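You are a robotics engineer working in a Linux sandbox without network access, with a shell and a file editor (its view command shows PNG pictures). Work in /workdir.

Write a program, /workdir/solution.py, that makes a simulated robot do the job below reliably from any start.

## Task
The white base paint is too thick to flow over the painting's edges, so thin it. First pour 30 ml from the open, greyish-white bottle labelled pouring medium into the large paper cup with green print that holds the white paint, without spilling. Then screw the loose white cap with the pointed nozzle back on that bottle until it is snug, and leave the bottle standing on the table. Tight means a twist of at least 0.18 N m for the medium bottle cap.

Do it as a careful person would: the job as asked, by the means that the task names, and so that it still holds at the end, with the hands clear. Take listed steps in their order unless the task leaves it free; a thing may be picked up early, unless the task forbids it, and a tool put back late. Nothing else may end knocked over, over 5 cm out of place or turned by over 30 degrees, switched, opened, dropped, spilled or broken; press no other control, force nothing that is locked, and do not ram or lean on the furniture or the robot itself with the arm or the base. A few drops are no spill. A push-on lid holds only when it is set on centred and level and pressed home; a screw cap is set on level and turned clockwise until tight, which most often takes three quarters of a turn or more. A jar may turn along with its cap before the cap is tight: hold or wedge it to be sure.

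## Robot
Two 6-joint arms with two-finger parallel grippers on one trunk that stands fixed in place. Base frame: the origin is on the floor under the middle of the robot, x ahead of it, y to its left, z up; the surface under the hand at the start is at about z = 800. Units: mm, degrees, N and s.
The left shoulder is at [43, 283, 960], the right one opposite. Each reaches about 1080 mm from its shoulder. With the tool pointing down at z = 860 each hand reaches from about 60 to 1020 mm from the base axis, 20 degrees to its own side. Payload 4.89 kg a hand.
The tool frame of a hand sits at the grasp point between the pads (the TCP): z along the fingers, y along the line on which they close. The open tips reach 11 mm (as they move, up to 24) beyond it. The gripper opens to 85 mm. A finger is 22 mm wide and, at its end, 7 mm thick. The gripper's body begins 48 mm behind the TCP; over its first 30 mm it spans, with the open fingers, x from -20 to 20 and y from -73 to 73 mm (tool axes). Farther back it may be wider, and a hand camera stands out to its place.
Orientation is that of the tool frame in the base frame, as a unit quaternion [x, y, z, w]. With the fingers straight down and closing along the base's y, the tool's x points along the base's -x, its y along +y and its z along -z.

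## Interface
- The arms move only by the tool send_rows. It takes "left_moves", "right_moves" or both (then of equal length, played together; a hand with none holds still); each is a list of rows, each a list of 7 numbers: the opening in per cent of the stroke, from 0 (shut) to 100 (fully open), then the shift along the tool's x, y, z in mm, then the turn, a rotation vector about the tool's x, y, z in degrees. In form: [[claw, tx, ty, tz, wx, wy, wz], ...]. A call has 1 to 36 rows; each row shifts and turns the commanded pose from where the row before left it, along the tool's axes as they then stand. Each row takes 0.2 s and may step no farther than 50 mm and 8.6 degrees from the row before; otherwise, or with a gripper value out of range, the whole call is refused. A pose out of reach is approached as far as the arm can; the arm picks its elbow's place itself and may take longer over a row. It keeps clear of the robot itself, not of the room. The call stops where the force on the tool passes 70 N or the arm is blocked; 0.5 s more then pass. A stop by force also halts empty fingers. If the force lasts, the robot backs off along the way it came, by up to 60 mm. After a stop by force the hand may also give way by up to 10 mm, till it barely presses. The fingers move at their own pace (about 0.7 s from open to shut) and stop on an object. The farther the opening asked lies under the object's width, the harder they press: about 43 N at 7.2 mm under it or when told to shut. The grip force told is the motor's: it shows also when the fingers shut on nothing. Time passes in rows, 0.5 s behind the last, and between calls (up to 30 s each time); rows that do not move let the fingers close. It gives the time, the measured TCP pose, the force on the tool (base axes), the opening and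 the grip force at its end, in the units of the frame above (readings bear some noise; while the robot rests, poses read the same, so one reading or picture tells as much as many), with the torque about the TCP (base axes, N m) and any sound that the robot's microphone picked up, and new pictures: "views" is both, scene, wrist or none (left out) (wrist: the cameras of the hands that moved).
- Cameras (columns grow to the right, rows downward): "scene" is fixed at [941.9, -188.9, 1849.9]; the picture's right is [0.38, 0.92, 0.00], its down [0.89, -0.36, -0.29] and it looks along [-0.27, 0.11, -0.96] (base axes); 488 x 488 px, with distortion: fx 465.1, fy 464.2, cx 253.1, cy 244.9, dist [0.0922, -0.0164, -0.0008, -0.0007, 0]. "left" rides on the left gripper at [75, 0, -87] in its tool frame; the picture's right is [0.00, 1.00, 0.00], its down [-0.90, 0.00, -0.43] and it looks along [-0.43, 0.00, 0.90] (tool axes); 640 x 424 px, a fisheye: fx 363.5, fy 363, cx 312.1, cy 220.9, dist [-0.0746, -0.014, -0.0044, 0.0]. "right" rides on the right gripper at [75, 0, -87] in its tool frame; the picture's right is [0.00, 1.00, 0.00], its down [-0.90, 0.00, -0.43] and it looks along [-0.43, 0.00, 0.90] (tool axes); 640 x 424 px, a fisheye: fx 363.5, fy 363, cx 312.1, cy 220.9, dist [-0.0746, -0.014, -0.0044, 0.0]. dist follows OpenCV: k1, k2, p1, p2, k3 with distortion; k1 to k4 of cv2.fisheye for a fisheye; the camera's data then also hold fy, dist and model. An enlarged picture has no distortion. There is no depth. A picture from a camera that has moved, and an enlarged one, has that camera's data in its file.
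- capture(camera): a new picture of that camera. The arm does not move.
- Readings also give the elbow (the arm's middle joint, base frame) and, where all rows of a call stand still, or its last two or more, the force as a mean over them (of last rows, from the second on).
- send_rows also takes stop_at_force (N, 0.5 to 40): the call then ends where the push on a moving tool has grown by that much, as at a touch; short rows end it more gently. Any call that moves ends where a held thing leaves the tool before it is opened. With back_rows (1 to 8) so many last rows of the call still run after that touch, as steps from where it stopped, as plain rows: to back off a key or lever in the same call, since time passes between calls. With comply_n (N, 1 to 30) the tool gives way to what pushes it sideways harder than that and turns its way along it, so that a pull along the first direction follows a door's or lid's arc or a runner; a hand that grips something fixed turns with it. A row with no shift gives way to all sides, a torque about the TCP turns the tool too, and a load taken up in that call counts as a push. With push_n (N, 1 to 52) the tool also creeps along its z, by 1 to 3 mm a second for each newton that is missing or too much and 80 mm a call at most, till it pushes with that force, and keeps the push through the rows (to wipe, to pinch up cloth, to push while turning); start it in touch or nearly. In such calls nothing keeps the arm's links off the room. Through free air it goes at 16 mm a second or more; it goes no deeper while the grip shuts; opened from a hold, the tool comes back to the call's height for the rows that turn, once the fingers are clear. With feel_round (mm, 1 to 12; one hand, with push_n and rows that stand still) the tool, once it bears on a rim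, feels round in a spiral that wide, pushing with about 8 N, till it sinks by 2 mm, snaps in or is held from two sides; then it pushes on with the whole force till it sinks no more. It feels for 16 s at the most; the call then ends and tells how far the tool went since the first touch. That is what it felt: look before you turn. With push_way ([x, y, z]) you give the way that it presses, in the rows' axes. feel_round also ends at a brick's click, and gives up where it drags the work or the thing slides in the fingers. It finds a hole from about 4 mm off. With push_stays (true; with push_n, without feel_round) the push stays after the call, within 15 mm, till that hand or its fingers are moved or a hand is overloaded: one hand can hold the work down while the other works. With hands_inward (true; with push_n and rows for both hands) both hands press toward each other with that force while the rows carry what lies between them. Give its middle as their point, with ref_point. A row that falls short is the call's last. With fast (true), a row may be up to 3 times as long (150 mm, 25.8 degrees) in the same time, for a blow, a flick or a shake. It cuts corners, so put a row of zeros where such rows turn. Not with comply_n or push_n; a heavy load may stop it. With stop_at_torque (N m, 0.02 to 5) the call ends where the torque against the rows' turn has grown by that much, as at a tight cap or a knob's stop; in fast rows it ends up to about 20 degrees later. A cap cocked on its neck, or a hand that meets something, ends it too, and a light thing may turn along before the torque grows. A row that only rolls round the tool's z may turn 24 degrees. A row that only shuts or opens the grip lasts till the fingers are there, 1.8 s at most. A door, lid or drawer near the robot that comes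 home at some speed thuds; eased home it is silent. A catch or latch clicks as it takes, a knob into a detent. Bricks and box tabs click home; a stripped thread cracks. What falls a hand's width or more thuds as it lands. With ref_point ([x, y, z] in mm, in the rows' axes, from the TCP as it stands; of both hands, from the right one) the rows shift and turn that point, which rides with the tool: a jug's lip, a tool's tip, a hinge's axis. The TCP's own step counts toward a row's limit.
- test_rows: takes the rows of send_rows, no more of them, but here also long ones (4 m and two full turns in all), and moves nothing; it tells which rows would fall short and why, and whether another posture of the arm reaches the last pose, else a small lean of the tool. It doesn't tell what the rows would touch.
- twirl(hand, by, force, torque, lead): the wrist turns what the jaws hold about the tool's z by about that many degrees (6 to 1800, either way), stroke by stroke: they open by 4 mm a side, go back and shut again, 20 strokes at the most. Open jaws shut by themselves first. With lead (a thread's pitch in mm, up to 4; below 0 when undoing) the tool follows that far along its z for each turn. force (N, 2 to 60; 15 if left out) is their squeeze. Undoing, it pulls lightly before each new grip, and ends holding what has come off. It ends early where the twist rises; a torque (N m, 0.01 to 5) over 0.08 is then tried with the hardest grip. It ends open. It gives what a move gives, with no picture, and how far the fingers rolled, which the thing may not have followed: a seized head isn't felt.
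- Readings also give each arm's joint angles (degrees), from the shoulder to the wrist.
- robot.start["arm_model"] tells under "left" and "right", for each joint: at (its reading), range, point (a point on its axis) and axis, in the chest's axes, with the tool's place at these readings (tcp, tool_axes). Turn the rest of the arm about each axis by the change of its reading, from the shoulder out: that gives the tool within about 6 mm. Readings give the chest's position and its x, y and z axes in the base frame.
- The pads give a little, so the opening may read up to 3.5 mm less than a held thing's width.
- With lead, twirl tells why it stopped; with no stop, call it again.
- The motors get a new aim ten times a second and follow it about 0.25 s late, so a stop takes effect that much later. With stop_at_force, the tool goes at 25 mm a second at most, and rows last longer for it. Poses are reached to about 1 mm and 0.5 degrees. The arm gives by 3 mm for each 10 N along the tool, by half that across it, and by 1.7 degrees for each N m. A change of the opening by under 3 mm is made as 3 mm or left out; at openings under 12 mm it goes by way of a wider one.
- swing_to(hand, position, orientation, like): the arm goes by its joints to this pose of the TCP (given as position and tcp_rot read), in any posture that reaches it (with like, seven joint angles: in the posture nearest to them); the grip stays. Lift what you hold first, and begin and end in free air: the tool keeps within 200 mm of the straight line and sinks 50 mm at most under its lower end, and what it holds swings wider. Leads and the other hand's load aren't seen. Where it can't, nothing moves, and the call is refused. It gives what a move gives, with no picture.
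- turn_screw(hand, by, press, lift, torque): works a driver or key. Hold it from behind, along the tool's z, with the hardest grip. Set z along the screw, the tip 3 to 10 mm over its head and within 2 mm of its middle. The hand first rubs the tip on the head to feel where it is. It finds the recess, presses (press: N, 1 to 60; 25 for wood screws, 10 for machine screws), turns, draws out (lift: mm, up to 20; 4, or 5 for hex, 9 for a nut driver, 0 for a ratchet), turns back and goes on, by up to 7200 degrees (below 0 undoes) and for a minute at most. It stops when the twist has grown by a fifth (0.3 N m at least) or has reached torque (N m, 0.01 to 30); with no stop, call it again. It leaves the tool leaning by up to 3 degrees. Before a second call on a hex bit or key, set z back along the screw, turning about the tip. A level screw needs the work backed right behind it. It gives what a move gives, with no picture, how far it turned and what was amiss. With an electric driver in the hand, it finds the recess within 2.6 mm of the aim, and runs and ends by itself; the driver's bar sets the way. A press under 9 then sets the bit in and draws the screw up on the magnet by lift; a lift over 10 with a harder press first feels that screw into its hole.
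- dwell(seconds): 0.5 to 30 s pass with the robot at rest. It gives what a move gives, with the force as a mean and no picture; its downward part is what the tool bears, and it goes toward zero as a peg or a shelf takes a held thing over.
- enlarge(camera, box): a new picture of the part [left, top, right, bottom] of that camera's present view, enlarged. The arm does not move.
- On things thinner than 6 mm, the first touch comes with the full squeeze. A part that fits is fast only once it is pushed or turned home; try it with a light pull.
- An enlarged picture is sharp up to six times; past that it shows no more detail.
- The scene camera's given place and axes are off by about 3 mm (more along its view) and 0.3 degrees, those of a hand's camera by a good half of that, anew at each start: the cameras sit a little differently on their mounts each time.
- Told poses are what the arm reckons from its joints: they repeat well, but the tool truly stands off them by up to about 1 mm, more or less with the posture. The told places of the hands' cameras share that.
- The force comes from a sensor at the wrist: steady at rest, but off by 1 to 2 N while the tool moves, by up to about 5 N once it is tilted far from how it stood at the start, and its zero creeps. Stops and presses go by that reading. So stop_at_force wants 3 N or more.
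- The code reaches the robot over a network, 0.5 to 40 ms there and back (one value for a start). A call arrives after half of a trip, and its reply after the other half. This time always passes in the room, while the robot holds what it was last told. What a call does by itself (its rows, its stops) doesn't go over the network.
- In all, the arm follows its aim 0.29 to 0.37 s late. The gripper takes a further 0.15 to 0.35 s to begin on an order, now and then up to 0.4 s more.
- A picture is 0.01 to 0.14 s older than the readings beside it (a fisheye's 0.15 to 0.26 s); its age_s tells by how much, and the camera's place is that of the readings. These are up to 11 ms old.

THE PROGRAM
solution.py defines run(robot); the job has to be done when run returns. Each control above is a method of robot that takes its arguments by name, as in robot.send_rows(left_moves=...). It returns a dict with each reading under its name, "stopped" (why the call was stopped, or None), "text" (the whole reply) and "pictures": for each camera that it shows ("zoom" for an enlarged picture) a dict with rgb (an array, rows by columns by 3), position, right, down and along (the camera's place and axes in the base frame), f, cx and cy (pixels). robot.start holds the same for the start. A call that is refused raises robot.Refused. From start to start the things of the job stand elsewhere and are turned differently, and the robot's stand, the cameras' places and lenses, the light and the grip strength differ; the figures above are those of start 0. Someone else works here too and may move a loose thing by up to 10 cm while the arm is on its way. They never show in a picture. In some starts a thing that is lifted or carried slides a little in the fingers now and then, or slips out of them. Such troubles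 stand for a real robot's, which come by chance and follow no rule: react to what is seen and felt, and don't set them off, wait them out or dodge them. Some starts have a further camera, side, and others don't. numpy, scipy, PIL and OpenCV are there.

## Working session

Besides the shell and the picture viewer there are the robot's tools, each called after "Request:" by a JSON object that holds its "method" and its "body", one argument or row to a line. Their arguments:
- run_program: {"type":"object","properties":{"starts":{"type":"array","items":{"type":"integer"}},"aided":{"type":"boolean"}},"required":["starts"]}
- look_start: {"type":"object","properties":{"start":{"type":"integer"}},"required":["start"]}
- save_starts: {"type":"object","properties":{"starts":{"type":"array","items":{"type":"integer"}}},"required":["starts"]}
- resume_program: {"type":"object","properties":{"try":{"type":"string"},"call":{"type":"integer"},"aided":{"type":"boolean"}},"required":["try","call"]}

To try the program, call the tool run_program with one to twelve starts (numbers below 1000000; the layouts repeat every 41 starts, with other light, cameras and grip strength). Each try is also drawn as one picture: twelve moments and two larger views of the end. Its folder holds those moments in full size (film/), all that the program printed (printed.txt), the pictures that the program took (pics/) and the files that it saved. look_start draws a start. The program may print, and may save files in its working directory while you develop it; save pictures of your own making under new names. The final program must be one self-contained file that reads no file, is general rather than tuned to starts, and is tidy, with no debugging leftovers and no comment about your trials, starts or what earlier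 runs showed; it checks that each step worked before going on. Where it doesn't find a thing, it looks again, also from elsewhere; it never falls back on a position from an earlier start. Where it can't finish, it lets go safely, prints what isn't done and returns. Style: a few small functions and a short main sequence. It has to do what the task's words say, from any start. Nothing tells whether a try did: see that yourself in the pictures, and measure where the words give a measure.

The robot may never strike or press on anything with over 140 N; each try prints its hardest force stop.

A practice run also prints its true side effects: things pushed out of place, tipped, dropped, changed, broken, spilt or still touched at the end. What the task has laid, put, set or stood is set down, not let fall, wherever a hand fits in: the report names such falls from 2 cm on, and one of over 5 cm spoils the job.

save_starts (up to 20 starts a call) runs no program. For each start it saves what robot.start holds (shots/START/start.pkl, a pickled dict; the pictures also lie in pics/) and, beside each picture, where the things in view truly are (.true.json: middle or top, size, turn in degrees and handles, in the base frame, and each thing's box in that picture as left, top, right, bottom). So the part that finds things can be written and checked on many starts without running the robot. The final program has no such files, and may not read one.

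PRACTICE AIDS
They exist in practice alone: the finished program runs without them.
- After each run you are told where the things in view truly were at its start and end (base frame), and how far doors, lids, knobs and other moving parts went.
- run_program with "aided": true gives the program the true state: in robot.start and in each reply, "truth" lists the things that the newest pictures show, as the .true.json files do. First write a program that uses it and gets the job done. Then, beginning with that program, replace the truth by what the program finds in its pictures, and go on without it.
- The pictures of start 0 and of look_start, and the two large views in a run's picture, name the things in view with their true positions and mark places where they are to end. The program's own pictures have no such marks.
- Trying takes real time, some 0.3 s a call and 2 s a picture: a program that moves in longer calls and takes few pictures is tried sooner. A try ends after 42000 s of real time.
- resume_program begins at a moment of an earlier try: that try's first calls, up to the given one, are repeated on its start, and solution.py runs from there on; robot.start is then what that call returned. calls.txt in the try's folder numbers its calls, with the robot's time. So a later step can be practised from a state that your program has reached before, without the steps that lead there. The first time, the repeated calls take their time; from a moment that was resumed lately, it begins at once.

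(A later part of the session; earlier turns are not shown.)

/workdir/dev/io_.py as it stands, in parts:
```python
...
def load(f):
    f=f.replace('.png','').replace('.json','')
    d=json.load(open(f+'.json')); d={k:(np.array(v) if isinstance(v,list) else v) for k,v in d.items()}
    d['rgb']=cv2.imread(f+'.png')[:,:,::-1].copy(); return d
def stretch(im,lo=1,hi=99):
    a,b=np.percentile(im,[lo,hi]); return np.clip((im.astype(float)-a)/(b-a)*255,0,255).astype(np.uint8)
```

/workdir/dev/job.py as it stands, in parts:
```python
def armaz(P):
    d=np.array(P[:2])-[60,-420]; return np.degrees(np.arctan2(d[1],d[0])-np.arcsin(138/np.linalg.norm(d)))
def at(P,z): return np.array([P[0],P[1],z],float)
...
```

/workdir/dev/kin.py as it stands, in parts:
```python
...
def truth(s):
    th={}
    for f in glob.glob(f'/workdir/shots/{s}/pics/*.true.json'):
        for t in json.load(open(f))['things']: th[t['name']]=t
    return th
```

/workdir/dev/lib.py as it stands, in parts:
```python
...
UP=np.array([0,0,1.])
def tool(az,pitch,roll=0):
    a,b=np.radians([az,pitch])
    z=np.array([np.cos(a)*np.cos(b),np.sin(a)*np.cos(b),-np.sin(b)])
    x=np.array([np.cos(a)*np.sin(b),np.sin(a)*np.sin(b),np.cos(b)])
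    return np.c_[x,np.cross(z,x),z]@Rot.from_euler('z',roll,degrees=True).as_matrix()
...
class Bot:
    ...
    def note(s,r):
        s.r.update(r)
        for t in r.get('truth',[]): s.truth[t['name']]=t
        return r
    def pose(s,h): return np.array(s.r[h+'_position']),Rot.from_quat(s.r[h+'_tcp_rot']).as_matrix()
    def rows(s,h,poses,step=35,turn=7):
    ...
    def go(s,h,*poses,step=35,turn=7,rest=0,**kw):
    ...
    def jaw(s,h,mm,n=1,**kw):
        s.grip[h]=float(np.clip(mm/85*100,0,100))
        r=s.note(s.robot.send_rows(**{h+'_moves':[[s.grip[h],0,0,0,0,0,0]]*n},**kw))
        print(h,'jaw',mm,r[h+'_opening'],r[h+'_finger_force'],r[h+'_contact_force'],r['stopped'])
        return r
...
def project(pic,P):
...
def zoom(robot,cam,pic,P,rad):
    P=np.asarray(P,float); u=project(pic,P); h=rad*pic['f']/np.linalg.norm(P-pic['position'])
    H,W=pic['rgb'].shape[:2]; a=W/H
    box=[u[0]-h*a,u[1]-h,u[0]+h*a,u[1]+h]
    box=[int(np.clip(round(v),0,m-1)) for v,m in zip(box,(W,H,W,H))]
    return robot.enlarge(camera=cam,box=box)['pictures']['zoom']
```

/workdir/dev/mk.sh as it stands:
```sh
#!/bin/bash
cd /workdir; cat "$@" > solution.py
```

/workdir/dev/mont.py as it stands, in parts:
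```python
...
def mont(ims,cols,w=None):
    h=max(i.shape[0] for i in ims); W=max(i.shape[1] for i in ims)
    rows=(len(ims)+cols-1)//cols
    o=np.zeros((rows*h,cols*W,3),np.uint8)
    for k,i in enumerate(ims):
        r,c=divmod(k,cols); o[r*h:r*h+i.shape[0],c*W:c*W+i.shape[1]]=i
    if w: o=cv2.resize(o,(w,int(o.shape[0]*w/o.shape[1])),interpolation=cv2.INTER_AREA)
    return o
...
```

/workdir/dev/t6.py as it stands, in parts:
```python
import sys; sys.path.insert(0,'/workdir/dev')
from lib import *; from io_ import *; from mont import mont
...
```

```bash
cd /workdir; grep -v "^right t\|^left t" runs/007_start0/printed.txt | cut -c1-150; grep "t 1[0-3][0-9]\.\|t [6-9][0-9]\." runs/007_start0/printed.txt | grep "^right\|^left" | cut -c1-140 | head -30; ls runs/007_start0/pics/*.png | xargs -n1 basename | tr '\n' ' '
```

```text
right jaw 50 57.8 40.6 [-0.8, 0.6, 1.0] None
weight [ 0.64 -0.61 -2.39]
stopped stopped in row 4 (right hand): the force on the tool changed by as much as was asked; the commanded pose now lies on the row's line, as far al
right jaw 85 85.1 0.1 [-1.2, -0.2, 0.2] None
right jaw 22 31.9 38.0 [-0.5, -0.8, -0.3] None
stopped stopped in row 4 (right hand): the force on the tool changed by as much as was asked; the commanded pose now lies on the row's line, as far al
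right jaw 70 70.3 0.2 [-0.3, 0.0, 0.7] None
right jaw 22 31.9 39.9 [-0.6, -0.4, -0.2] None
stopped stopped in row 4 (right hand): the force on the tool changed by as much as was asked; the commanded pose now lies on the row's line, as far al
right jaw 85 85.1 0.0 [-0.8, 0.5, 0.5] None
right jaw 50 57.8 40.9 [-1.8, -0.5, 0.3] None
weight [ 0.73  0.06 -2.13]
level 48.80000000000021 3.7511587 163.30199719624557
  th 52.5 t 95.8 z 48.20 s 4.92 v -2.4
  th 55.0 t 97.5 z 48.20 s 4.65 v -2.4
  th 57.5 t 99.4 z 48.20 s 4.70 v -2.4
  th 60.0 t 101.3 z 48.20 s 4.67 v -2.4
  th 62.5 t 103.2 z 48.10 s 4.84 v -2.7
  th 65.0 t 105.1 z 48.10 s 4.59 v -2.7
  th 67.5 t 107.0 z 48.20 s 4.61 v -2.4
  th 70.0 t 108.7 z 48.10 s 4.75 v -2.7
  th 72.5 t 110.6 z 48.10 s 4.74 v -2.7
  th 75.0 t 112.5 z 48.10 s 4.66 v -2.7
  th 77.5 t 114.4 z 48.20 s 4.59 v -2.4
  th 80.0 t 116.3 z 48.00 s 4.74 v -3.1
  th 82.5 t 118.2 z 48.00 s 4.51 v -3.1
  th 85.0 t 120.2 z 48.10 s 4.49 v -2.7
  th 87.5 t 122.0 z 48.20 s 4.66 v -2.4
  th 90.0 t 123.9 z 48.50 s 4.02 v -1.2
  th 92.5 t 125.8 z 52.20 s 3.82 v 13.5
  th 93.5 t 129.4 z 57.10 s 4.24 v 33.6
  th 93.5 t 131.4 z 59.70 s 3.78 v 44.4
  th 93.5 t 133.4 z 61.10 s 4.45 v 50.4
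final z 61.30 s 1.73 v 51.2
stopped stopped in row 4 (right hand): the force on the tool changed by as much as was asked; the commanded pose now lies on the row's line, as far al
right jaw 85 85.1 0.0 [-1.7, -0.1, 0.7] None
right jaw 22 31.9 39.3 [-0.7, 0.3, 1.0] None
stopped stopped in row 4 (right hand): the force on the tool changed by as much as was asked; the commanded pose now lies on the row's line, as far al
right jaw 70 69.9 0.0 [-0.4, 0.2, 0.1] None
right jaw 22 31.9 37.4 [-0.5, -0.3, 0.0] None
stopped stopped in row 5 (right hand): the force on the tool changed by as much as was asked; the commanded pose now lies on the row's line, as far al
right jaw 85 85.1 0.1 [0.1, 0.5, 0.5] None
right t 61.9 at [442.8 200.7 978.6] err [ 2.8  0.7 -0.4] 0.54 q [47.9, 33.8, 0.0, 69.8, 103.5, 90.5, 0.6] F [0.0, 0.0, -1.1]
right t 63.5 at [440.7 200.4 971.5] err [0.7 0.4 4.5] 0.37 q [47.8, 33.7, 0.0, 71.2, 105.0, 89.8, 0.5] F [-0.9, -0.3, -1.6]
right t 66.8 at [ 440.9  200.6 1059.9] err [ 0.9  0.6 -0.1] 0.15 q [47.8, 31.9, 0.0, 60.8, 92.6, 90.0, 0.2] F [-0.4, 0.1, 0.0]
right t 70.3 at [439.8 199.3 869.9] err [-0.2 -0.7 -0.1] 0.14 q [47.9, 47.4, 0.0, 111.7, 224.0, 90.2, 0.1] F [-1.5, -0.5, 0.1]
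right t 77.8 at [440.3 199.8 989.5] err [ 0.3 -0.2 -0.5] 0.14 q [47.9, 32.0, 0.0, 112.4, 209.3, 90.2, 0.0] F [-0.7, -0.7, -2.0]
right t 85.4 at [ 861.9  -69.3 1001.6] err [-1.1 -0.3  1.6] 0.38 q [26.0, 52.6, 0.0, 67.4, 174.1, 134.9, 27.0] F [0.5, -0.1, -1.6]
right t 89.2 at [833.2 -77.2 897.3] err [0.73 0.37 0.92] 0.51 q [25.2, 53.1, 0.0, 75.8, 171.2, 129.0, -22.3] F [0.2, -0.2, -1.6]
left t 93.9 at [ 829.9   63.6 1038.5] err [0.07 0.15 0.29] 0.18 q [10.4, 39.7, 0.0, 59.0, 115.6, 71.2, -46.6] F [1.0, -0.1, -1.0]
right t 95.8 at [833.8 -80.1 896.9] err [-0.34  0.1   0.39] 0.38 q [24.9, 53.0, 0.0, 76.2, 171.9, 128.7, -26.6] F [0.2, 0.3, -1.0]
right t 97.5 at [836.4 -83.  896.6] err [ 0.46 -0.37 -0.4 ] 0.12 q [24.7, 53.2, 0.0, 75.9, 171.9, 128.7, -29.6] F [0.1, -0.3, -1.4]
right t 99.4 at [837.7 -84.6 897.5] err [-0.16  0.27 -0.3 ] 0.02 q [24.4, 53.1, 0.0, 75.9, 172.0, 128.5, -32.9] F [0.3, 0.3, -2.0]
right t 101.3 at [839.9 -86.3 898.9] err [-0.    0.61  0.03] 0.26 q [24.2, 53.1, 0.0, 75.8, 172.2, 128.2, -36.1] F [0.3, 0.1, -1.4]
right t 103.2 at [842.1 -89.7 900.7] err [ 0.03 -0.95  0.51] 0.18 q [23.9, 52.9, 0.0, 75.6, 171.5, 128.1, -39.3] F [0.6, -0.5, -2.2]
right t 105.1 at [844.1 -90.4 901.8] err [-0.25 -0.03  0.09] 0.31 q [23.9, 53.1, 0.0, 75.1, 171.0, 128.2, -42.4] F [-0.1, 0.1, -1.4]
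right t 107.0 at [847.2 -91.4 903.5] err [0.44 0.38 0.07] 0.29 q [23.6, 53.1, 0.0, 74.7, 171.0, 127.9, -46.2] F [-0.4, 0.4, -1.9]
right t 108.7 at [848.7 -92.9 905.3] err [-0.58  0.06 -0.01] 0.19 q [23.5, 53.1, 0.0, 74.6, 171.3, 128.0, -49.4] F [-0.1, 0.1, -1.7]
right t 110.6 at [852.2 -94.3 907.2] err [ 0.28 -0.39 -0.13] 0.21 q [23.3, 53.2, 0.0, 74.1, 171.0, 127.8, -52.9] F [0.6, 0.1, -1.4]
right t 112.5 at [854.1 -94.8 909.3] err [-0.58 -0.17 -0.18] 0.25 q [23.2, 53.2, 0.0, 73.8, 170.7, 127.7, -55.9] F [-0.3, -0.4, -1.5]
right t 114.4 at [857.8 -95.3 912.4] err [ 0.25 -0.2   0.67] 0.16 q [23.1, 53.3, 0.0, 73.0, 170.1, 127.7, -59.5] F [0.2, 0.5, -1.7]
right t 116.3 at [860.4 -95.6 913.4] err [-0.13 -0.29 -0.67] 0.23 q [22.9, 53.3, 0.0, 72.6, 169.5, 127.2, -62.8] F [-0.2, 0.4, -1.6]
right t 118.2 at [864.1 -94.9 917. ] err [0.48 0.36 0.52] 0.4 q [22.8, 53.4, 0.0, 71.8, 168.9, 127.1, -66.2] F [0.1, -0.1, -1.3]
right t 120.2 at [866.8 -94.8 918.9] err [-0.02  0.14 -0.05] 0.36 q [22.9, 53.8, 0.0, 71.0, 168.5, 127.8, -69.6] F [0.1, 0.2, -1.3]
right t 122.0 at [870.1 -93.9 921.3] err [-0.04  0.44 -0.16] 0.49 q [22.7, 53.8, 0.0, 70.6, 168.7, 127.1, -73.5] F [0.1, -0.4, -1.2]
right t 123.9 at [873.4 -93.7 924.3] err [-0.16 -0.26  0.3 ] 0.63 q [22.8, 54.1, 0.0, 69.2, 166.7, 127.7, -76.7] F [-0.5, 0.4, -1.7]
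right t 125.8 at [877.1 -92.4 927. ] err [ 0.01 -0.17  0.44] 0.55 q [22.6, 54.1, 0.0, 68.7, 167.1, 126.9, -80.4] F [-0.6, -0.1, -0.8]
right t 129.4 at [879.  -91.9 927.1] err [ 0.47 -0.25 -0.48] 0.3 q [22.7, 54.6, 0.0, 67.8, 166.1, 127.6, -81.8] F [0.1, -0.1, -0.9]
000_left.png 000_right.png 000_scene.png 002_right.png 007_right.png 007_scene.png 013_right.png 013_scene.png 022_zoom.png 031_right.png 036_right.png 036_scene.png 041_left.png 041_scene.png 042_zoom.png 044_zoom.png 046_zoom.png 049_zoom.png 051_zoom.png 053_zoom.png 056_zoom.png 058_zoom.png 060_zoom.png 062_zoom.png 065_zoom.png 067_zoom.png 069_zoom.png 071_zoom.png 074_zoom.png 076_zoom.png 078_zoom.png 080_zoom.png 084_zoom.png 086_zoom.png 088_zoom.png 092_zoom.png 098_right.png 098_scene.png 109_zoom.png 
```

View /workdir/runs/007_start0/film.png

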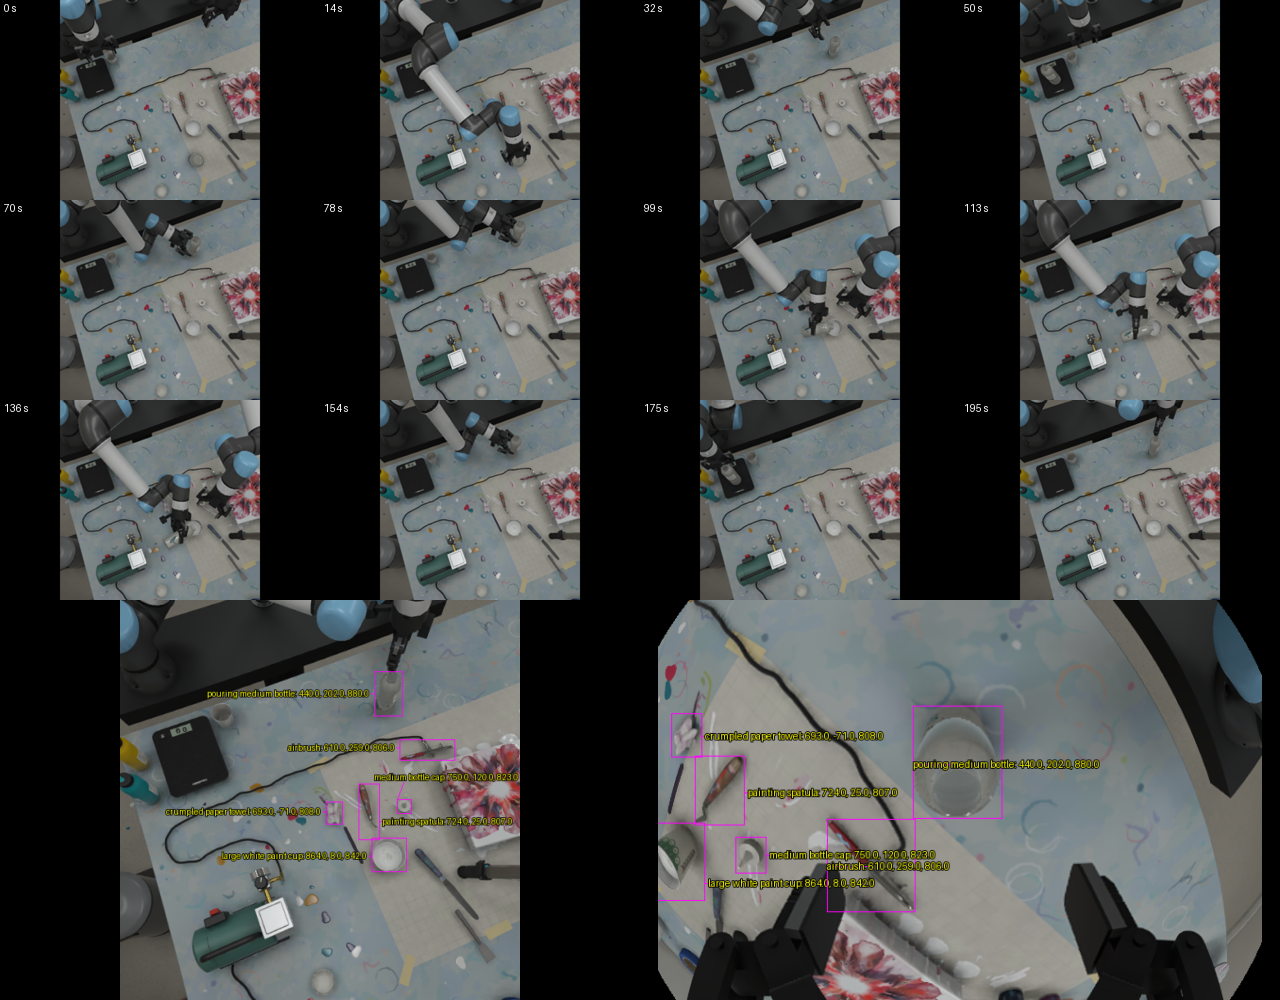

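```bash
cd /workdir; cat > dev/mz.py <<'E'
import sys,cv2,numpy as np
sys.path.insert(0,'/workdir/dev'); from mont import mont
d=sys.argv[1]; cols=int(sys.argv[2]); w=int(sys.argv[3])
import glob
ims=[]
for n in sys.argv[4:]:
    f=glob.glob(f'{d}/pics/{n}*.png')[0] if '/' not in n else n
    i=cv2.imread(f); i=cv2.resize(i,(w,int(i.shape[0]*w/i.shape[1])),interpolation=cv2.INTER_AREA)
    i=np.clip(i*(235/max(60,np.percentile(i,99))),0,255).astype(np.uint8)
    cv2.putText(i,n[-26:],(3,12),0,0.4,(0,255,255),1); ims.append(i)
cv2.imwrite('/workdir/v/a.png',mont(ims,cols))
E
python3 dev/mz.py runs/007_start0 4 380 022 109 041_left 036_right 042 044 071 078 080 084 088 092
```

```text
(no output)
```

View /workdir/v/a.png

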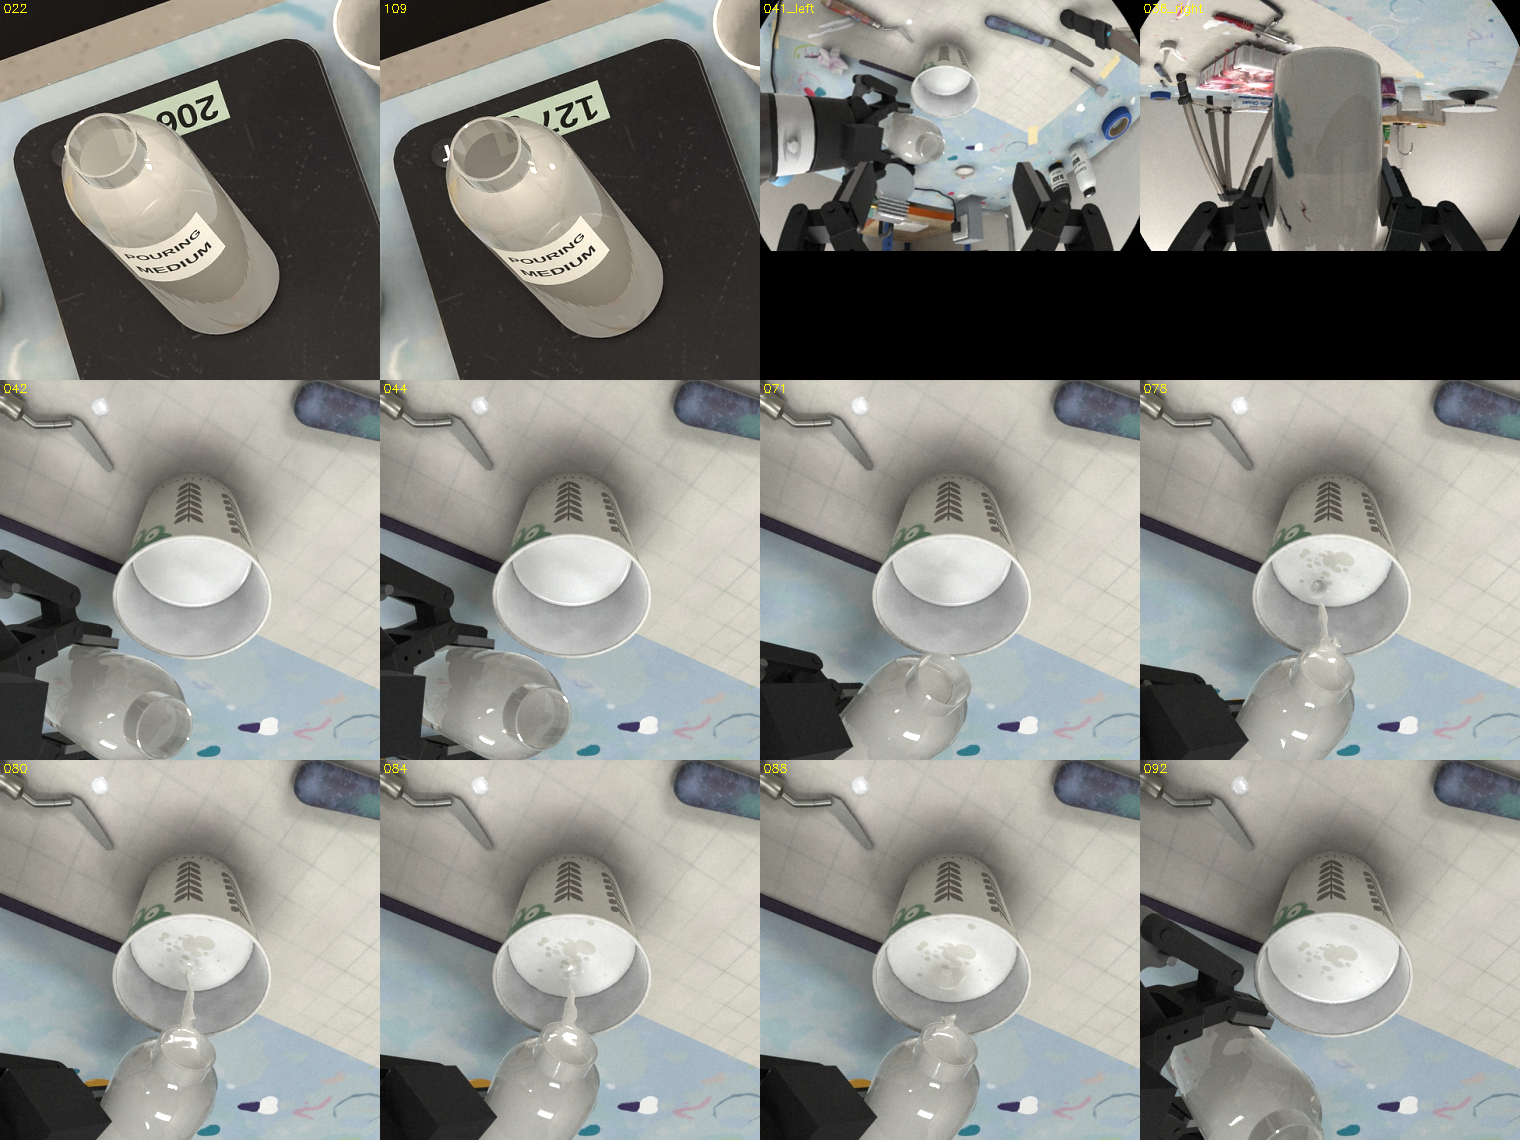

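```bash
cd /workdir; cat > dev/t7.py <<'E'
import sys; sys.path.insert(0,'/workdir/dev')
from lib import *; from io_ import *; from mont import mont
from scipy.ndimage import map_coordinates
from scipy.optimize import minimize
d='runs/007_start0/pics/'
def unwrap(pic,C):
    v=C-pic['position']; a0=np.arctan2(v[1],v[0])
    PH,Z=np.meshgrid(a0+np.radians(np.arange(-100,100,.55)),np.arange(92,36,-.15))
    r=29.8+(39.2-29.8)*Z/82
    uv=project(pic,C*[1,1,0]+np.stack([r*np.cos(PH),r*np.sin(PH),Z+800],-1)).astype(np.float32)
    im=stretch(cv2.remap(pic['rgb'],uv[...,0],uv[...,1],cv2.INTER_CUBIC),8,99.9)[:,:,::-1].copy()
    for z in range(40,92,5):
        y=int((92-z)/.15); cv2.line(im,(0,y),(12,y),(0,0,255)); cv2.putText(im,str(z),(14,y+4),0,.35,(0,0,255))
    return im
def fit(pic,C,r=41.3,z=882.7):
    g=cv2.GaussianBlur(pic['rgb'].astype(np.float32).mean(2),(0,0),1)
    a=np.linspace(0,2*np.pi,120,endpoint=False); e=np.c_[np.cos(a),np.sin(a),0*a]
    def f(x):
        s=lambda r:map_coordinates(g,project(pic,np.r_[x[:2],z]+e*r).T[::-1],order=1)
        return -np.tanh((s(x[2])-s(x[2]+2.2))/10).mean()-np.tanh((s(x[2])-s(x[2]-2.2))/10).mean()
    best=min((minimize(f,[C[0]+dx,C[1]+dy,40.3],method='Nelder-Mead',options=dict(initial_simplex=np.r_[[[0,0,0]],np.eye(3)*.7]+[C[0]+dx,C[1]+dy,40.3])) for dx in(-2,0,2) for dy in (-2,0,2)),key=lambda r:r.fun)
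    return best.x,best.fun
ims=[]
for n in ('042','044','071','084','088','092'):
    pic=load(d+n+'_zoom'); x,f=fit(pic,[863,6]); print(n,x,f)
    if n!='042' and n!='071': ims.append(unwrap(pic,np.r_[x[:2],800]))
def side(pic,c,rmax,z0,z1,s):
    c=np.array([c[0],c[1],0.]); v=c-pic['position']; v[2]=0; v/=np.linalg.norm(v); w=np.cross(v,UP)
    X,Z=np.meshgrid(np.arange(-rmax,rmax,1/s),np.arange(z1,z0,-1/s))
    uv=project(pic,c+X[...,None]*w+(Z[...,None]+800)*UP-v*np.sqrt(np.maximum(0,29**2-X**2))[...,None]).astype(np.float32)
    im=stretch(cv2.remap(pic['rgb'],uv[...,0],uv[...,1],cv2.INTER_CUBIC),25,97)[:,:,::-1].copy()
    for z in range(int(np.ceil(z0/10))*10,z1,10):
        y=int((z1-z)*s); cv2.line(im,(0,y),(12,y),(0,0,255)); cv2.putText(im,str(z),(14,y+4),0,.35,(0,0,255))
    return im
ims+=[side(load(d+'031_right'),(440,201),36,-5,70,5),side(load(d+'098_right'),(440,201),36,-5,70,5)]
cv2.imwrite('v/a.png',mont(ims,3))
E
python3 dev/t7.py
```

```text
042 [864.73   4.9   39.75] -1.1889402866363525
044 [864.21   5.24  39.68] -1.1306194067001343
071 [866.08   4.1   41.32] -1.0400111675262451
084 [865.54   3.32  41.9 ] -1.1575143337249756
088 [865.42   3.44  41.78] -1.0468729734420776
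092 [866.85   4.68  41.25] -1.0195770263671875
```

View /workdir/v/a.png

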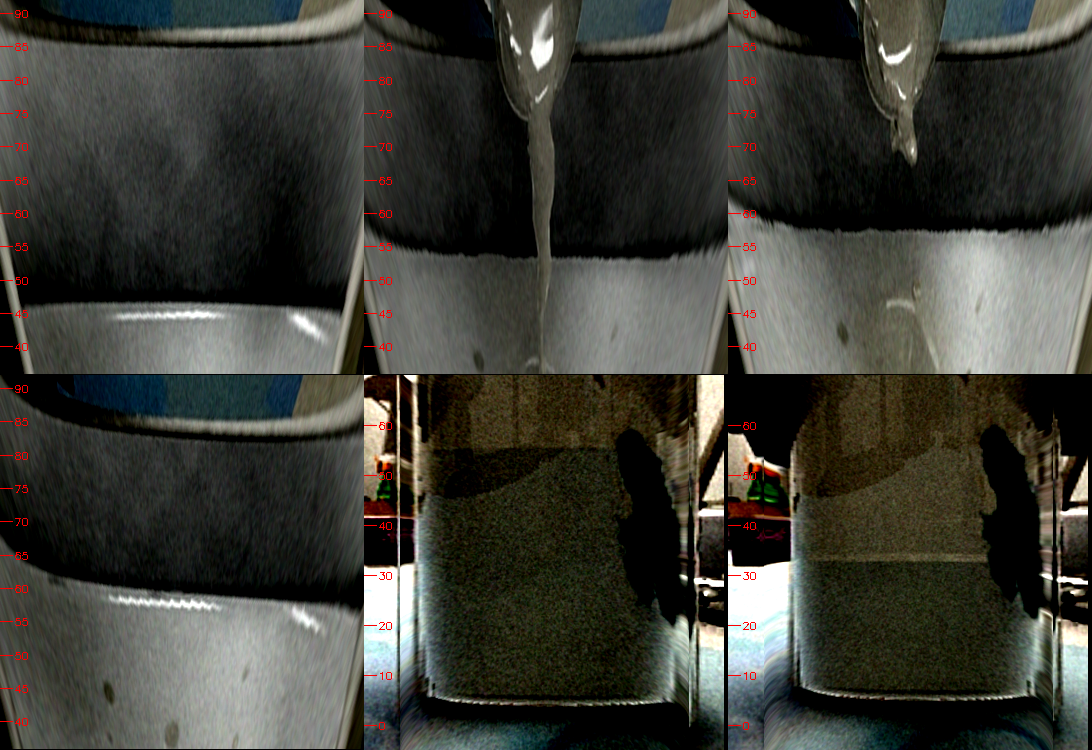

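```bash
cd /workdir; awk '$2>150 && $2<162' runs/007_start0/calls.txt; cat > dev/e2.py <<'E'
def run(robot):
    b=Bot(robot); b.grip['right']=50/.85
    K=np.array([750,120,800.])
    b.jaw('right',75,3); b.jaw('right',50,3)
    R=tool(-20,90,180); b.grip['left']=70
    r=b.go('left',(at(K,1050),R),(at(K,900),R),rest=2,views='wrist'); zoom(robot,'left',r['pictures']['left'],K+[0,0,20],45)
    b.go('left',(at(K,826),R),step=10,rest=2,views='wrist'); b.jaw('left',28,3)
    r=b.go('left',(at(K,900),R),step=15,rest=2,views='both'); print(b.truth['medium bottle cap']); zoom(robot,'left',r['pictures']['left'],at(K,890),35)
    R=tool(-42,90,180)
    B=np.array(b.truth['pouring medium bottle']['centre']); print(B)
    r=b.go('left',(at(K,1050),R),(at(B,1050),R),(at(B,960+26+30),R),rest=2,views='both'); zoom(robot,'left',r['pictures']['left'],at(B,975),45)
    print(b.truth['medium bottle cap'],b.truth['pouring medium bottle'])
    b.go('left',(at(B,960+26+3),R),step=10)
    r=b.go('left',(at(B,960+26-16),R),step=2,stop_at_force=6,views='both'); zoom(robot,'left',r['pictures']['left'],at(B,955),35)
    print(b.truth['medium bottle cap'],b.truth['pouring medium bottle'])
    g=b.grip['left']
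    for k in range(8):
        r=b.note(robot.send_rows(left_moves=[[g,0,0,0,0,0,10]]*2,push_n=6,stop_at_torque=0.3))
        print(k,r['stopped'],r['left_position'],r['left_joint angles'][-1],r['left_contact_force'],r['left_torque'],r['right_torque'],[l for l in r['text'].split('\n') if 'sound' in l])
    print(r['text'])
    r=b.note(robot.twirl(hand='left',by=720,force=20,torque=0.3,lead=3)); print(r['text'])
    r=b.note(robot.capture(camera='left')); zoom(robot,'left',r['pictures']['left'],at(B,955),35)
    print(b.truth['medium bottle cap'],b.truth['pouring medium bottle'])
    b.jaw('left',70,3); b.go('left',(at(B,1080),R),PARK)
    b.jaw('right',85,3); p,R=b.pose('right'); b.go('right',(p-R[:,2]*90,R),(p-R[:,2]*90+[0,0,150],tool(armaz(W),50,180)),views='both')
E
dev/mk.sh dev/lib.py dev/job.py dev/e2.py
```

```text
79 154.4 s send_rows
80 156.1 s send_rows
81 157.9 s send_rows
82 160.0 s send_rows
```

Request:
{"method": "resume_program", "body": {
  "try": "runs/007_start0",
  "call": 80,
  "aided": true
}}

```text
start 0: the program ran to its end; ended at 224 s after 28 calls; force stops 0; side effects: none; picture: runs/008_start0/film.png
truly, at the start (base frame, mm): pouring medium bottle middle [1010.0, -51.0, 880.0], turned 65.0 degrees; large white paint cup middle [863.0, 6.0, 842.0], turned 179.0 degrees; turquoise paint bottle cap middle [450.0, -530.0, 944.0], turned -68.0 degrees; airbrush middle [610.0, 259.0, 806.0], turned 82.0 degrees; yellow paint bottle cap middle [340.0, -530.0, 944.0], turned -89.0 degrees; air hose middle [591.0, -215.0, 804.0]; pressure knob middle [819.0, -302.0, 968.0], turned to 120.0 degrees (shut 0.0, open 240.0); small empty cup middle [300.0, -260.0, 827.0], turned -90.0 degrees; kitchen scale middle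 [375.0, -390.0, 809.0], turned -90.0 degrees; turquoise paint bottle middle [450.0, -530.0, 874.0], turned -68.0 degrees; medium bottle cap middle [750.0, 120.0, 823.0], turned -90.0 degrees; yellow paint bottle middle [340.0, -530.0, 874.0], turned -89.0 degrees; painting spatula middle [724.0, 25.0, 807.0], turned -9.0 degrees; kitchen scale tare button middle [289.0, -445.0, 819.0], slid to -0.0 (shut 0.0, open 2.0)
truly, at the end (base frame, mm): pouring medium bottle middle [443.0, 202.0, 880.0], turned 117.0 degrees; large white paint cup middle [864.0, 8.0, 842.0], turned 179.0 degrees; medium bottle cap middle [443.0, 202.0, 972.0], turned -17.0 degrees; airbrush middle [610.0, 259.0, 806.0], turned 82.0 degrees; airbrush trigger middle [643.0, 266.0, 807.0], slid to -0.0 (shut 0.0, open 4.0); painting spatula middle [724.0, 25.0, 807.0], turned -9.0 degrees; crumpled paper towel middle [693.0, -71.0, 808.0]
truly, parts that move: pressure knob turns from 0 (shut) to 240 (open) degrees: 120 at the start, 120 to 120 on the way, 120 at the end; kitchen scale tare button slides from 0 (shut) to 2 (open) mm: -0 at the start, -0 to -0 on the way, -0 at the end; first leg lock turns from 0 (shut) to 70 (open) degrees: -0 at the start, -0 to -0 on the way, -0 at the end; first tripod leg slides from 0 (shut) to 180 (open) mm: -0 at the start, -0 to -0 on the way, -0 at the end; compressor switch turns from 14 (shut) to -14 (open) degrees: 14 at the start, 14 to 14 on the way, 14 at the end; airbrush trigger slides from 0 (shut) to 4 (open) mm: -0 at the start, -0 to -0 on the way, -0 at the end; bleed valve slides from 0 (shut) to 4 (open) mm: -0 at the start, -0 to -0 on the way, -0 at the end
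5.1 [-1.3, 2.3, 5.4] [0.12, 0.14, 0.05] [0.02, 0.08, -0.25] []
t: 188.4
left_position: [443.6, 201.3, 975.8]
left_tcp_rot: [0.998, -0.064, -0.002, -0.003]
left_contact_force: [-1.3, 2.3, 5.4]
left_torque: [0.12, 0.14, 0.05]
left_opening: 36.9
left_finger_force: 42.0
left_joint angles: [12.2, -4.5, 0.0, 119.5, 114.8, 90.3, -175.1]
left_elbow: [26.1, 420.0, 1384.0]
left hand out of reach, approached as far as the arm can: row 1 (row 1: joint 6 at its end (1 is at the shoulder); short by 0.0 mm and 5.0 degrees)
right_position: [440.6, 199.2, 869.9]
right_tcp_rot: [-0.34, 0.772, 0.217, 0.491]
right_contact_force: [0.0, -2.2, 0.6]
right_torque: [0.02, 0.08, -0.25]
right_opening: 57.8
right_finger_force: 41.0
right_joint angles: [47.8, 47.4, 0.0, 111.7, 224.0, 90.1, 0.2]
right_elbow: [265.0, -184.1, 1248.1]
left joints allow a turn about the tool's z of: [0.0, -350.0]
chest position: [-0.1, 0.1, 960.0]
chest axes: [[1.0, 0.0, 0.0001], [0.0, 1.0, 0.0], [-0.0001, 0.0, 1.0]]
t: 214.8
left_position: [443.8, 201.5, 975.5]
left_tcp_rot: [0.658, 0.753, -0.005, -0.005]
left_contact_force: [0.7, -0.1, -0.5]
left_mean force: [0.52, -0.01, -0.59]
left_torque: [0.0, 0.08, 0.01]
left_opening: 54.7
left_finger_force: 0.1
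left_joint angles: [11.9, -4.3, 0.0, 119.2, 114.1, 89.8, -70.4]
left_elbow: [27.0, 420.0, 1384.1]
right_position: [440.6, 199.6, 869.8]
right_tcp_rot: [-0.342, 0.771, 0.216, 0.491]
right_contact_force: [-0.6, 0.4, 1.6]
right_mean force: [-0.52, 0.06, 1.26]
right_torque: [-0.25, 0.08, -0.24]
right_opening: 57.8
right_finger_force: 40.7
right_joint angles: [47.9, 47.4, 0.0, 111.6, 223.9, 90.2, -0.1]
right_elbow: [265.1, -183.1, 1248.0]
chest position: [-0.0, 0.1, 960.0]
chest axes: [[1.0, 0.0, 0.0], [0.0, 1.0, 0.0], [0.0, 0.0, 1.0]]
fingers rolled: 106.0
strokes: 3
stopped: the twist at the wrist rose to the torque asked for
{'name': 'medium bottle cap', 'centre': [443.0, 202.0, 972.0], 'size': [37.0, 37.0, 47.0], 'yaw': -17.0, 'tilt': 0, 'foot_top_z': [948.0, 995.0]} {'name': 'pouring medium bottle', 'centre': [443.0, 202.0, 880.0], 'size': [60.0, 60.0, 160.0], 'yaw': 117.0, 'tilt': 0, 'foot_top_z': [800.0, 960.0]}
left jaw 70 69.9 0.1 [0.8, 0.1, -0.7] None
left t 220.5 at [ 428.6  480.3 1179.8] err [-1.4  0.3 -0.2] 0.43 q [-30.6, -19.3, 0.0, 100.4, 81.4, 89.6, -30.5] F [0.7, -0.2, -0.6]
right jaw 85 85.1 0.1 [-1.1, 0.7, 1.4] None
right t 224.4 at [ 386.6  139.3 1058.3] err [ 0.99 -0.05  0.34] 0.3 q [47.8, 8.7, 0.0, 112.0, 160.7, 90.0, 0.4] F [-1.1, 0.3, 0.2]
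```

```bash
cd /workdir; head -32 runs/008_start0/printed.txt | cut -c1-330; ls runs/008_start0/pics/*.png | xargs -n1 basename | tr '\n' ' '
```

```text
right jaw 75 75.6 0.1 [-1.2, -0.1, 0.5] None
right jaw 50 57.8 40.4 [-1.8, -0.1, 0.9] None
left t 164.9 at [749.9 119.  900.5] err [-0.1 -1.   0.5] 0.17 q [13.3, 40.3, 0.0, 70.9, 111.3, 89.9, -6.7] F [0.4, -0.3, -0.1]
left t 167.6 at [750.3 119.7 826.3] err [ 0.3 -0.3  0.3] 0.17 q [13.2, 44.8, 0.0, 74.8, 119.7, 89.9, -6.7] F [0.4, 0.1, -0.1]
left jaw 28 36.9 42.2 [0.6, 0.1, 0.0] None
left t 172.2 at [749.9 119.7 899.5] err [-0.1 -0.3 -0.5] 0.37 q [13.3, 40.5, 0.0, 70.6, 110.8, 90.0, -6.7] F [0.5, 0.3, -0.7]
{'name': 'medium bottle cap', 'centre': [750.0, 120.0, 897.0], 'size': [37.0, 37.0, 47.0], 'yaw': -90.0, 'tilt': 0, 'foot_top_z': [873.0, 920.0]}
[443. 202. 880.]
left t 176.4 at [ 442.8  203.4 1015.7] err [-0.2  1.4 -0.3] 0.3 q [11.8, -7.2, 0.0, 115.7, 108.6, 90.0, -30.4] F [0.3, -0.1, 0.0]
{'name': 'medium bottle cap', 'centre': [443.0, 203.0, 1013.0], 'size': [37.0, 37.0, 47.0], 'yaw': -112.0, 'tilt': 0, 'foot_top_z': [989.0, 1037.0]} {'name': 'pouring medium bottle', 'centre': [443.0, 202.0, 880.0], 'size': [60.0, 60.0, 160.0], 'yaw': 117.0, 'tilt': 0, 'foot_top_z': [800.0, 960.0]}
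left t 177.8 at [442.9 201.3 988.7] err [-0.1 -0.7 -0.3] 0.49 q [12.3, -5.5, 0.0, 118.4, 112.9, 90.4, -29.5] F [0.5, -0.2, 0.0]
stopped stopped in row 9 (left hand): the force on the tool changed by as much as was asked; the commanded pose now lies on the row's line, as far along as the tool got
left t 180.1 at [443.7 201.9 977.4] err [ 0.7 -0.1  7.4] 0.2 q [11.9, -4.7, 0.0, 119.5, 114.6, 89.9, -29.9] F [0.3, 0.6, 0.0]
{'name': 'medium bottle cap', 'centre': [444.0, 202.0, 975.0], 'size': [37.0, 37.0, 47.0], 'yaw': -112.0, 'tilt': 0, 'foot_top_z': [951.0, 998.0]} {'name': 'pouring medium bottle', 'centre': [443.0, 202.0, 880.0], 'size': [60.0, 60.0, 160.0], 'yaw': 117.0, 'tilt': 0, 'foot_top_z': [800.0, 960.0]}
0 None [443.6, 201.9, 977.2] -50.1 [-1.7, 1.2, 9.4] [-0.02, 0.12, 0.04] [-0.11, 0.0, -0.3] []
1 None [443.5, 201.9, 977.0] -70.0 [-0.8, 0.3, 4.8] [0.02, 0.07, 0.06] [-0.13, 0.0, -0.33] []
2 None [443.6, 201.8, 976.6] -90.0 [-0.6, 0.4, 4.7] [0.01, 0.11, 0.04] [-0.1, -0.05, -0.31] []
3 None [443.5, 201.8, 976.4] -110.2 [0.3, 0.6, 3.9] [-0.01, 0.13, 0.06] [-0.1, -0.05, -0.28] []
4 None [443.3, 201.8, 976.2] -130.1 [-0.6, 0.6, 5.3] [0.0, 0.1, 0.04] [-0.15, -0.01, -0.32] []
5 None [443.7, 201.6, 976.0] -150.0 [-1.5, 1.0, 4.8] [0.01, 0.15, 0.02] [-0.11, 0.04, -0.33] []
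6 None [443.2, 201.9, 975.7] -170.0 [-0.4, 0.9, 4.8] [-0.02, 0.06, 0.05] [-0.15, -0.01, -0.34] []
7 None [443.6, 201.3, 975.8] -175.1 [-1.3, 2.3, 5.4] [0.12, 0.14, 0.05] [0.02, 0.08, -0.25] []
t: 188.4
left_position: [443.6, 201.3, 975.8]
left_tcp_rot: [0.998, -0.064, -0.002, -0.003]
left_contact_force: [-1.3, 2.3, 5.4]
left_torque: [0.12, 0.14, 0.05]
left_opening: 36.9
left_finger_force: 42.0
left_joint angles: [12.2, -4.5, 0.0, 119.5, 114.8, 90.3, -175.1]
left_elbow: [26.1, 420.0, 1384.0]
left hand out of reach, approached as far as the arm can: row 1 (row 1: joint 6 at its end (1 is at the shoulder); short by 0.0 mm and 5.0 degrees)
102_right.png 102_scene.png 105_left.png 107_zoom.png 108_left.png 110_left.png 110_scene.png 111_zoom.png 112_left.png 112_scene.png 113_zoom.png 115_left.png 115_scene.png 116_zoom.png 127_left.png 128_zoom.png 132_right.png 132_scene.png 
```

```bash
cd /workdir; python3 dev/mz.py runs/008_start0 3 450 107 111 113 116 128 132_right
```

```text
(no output)
```

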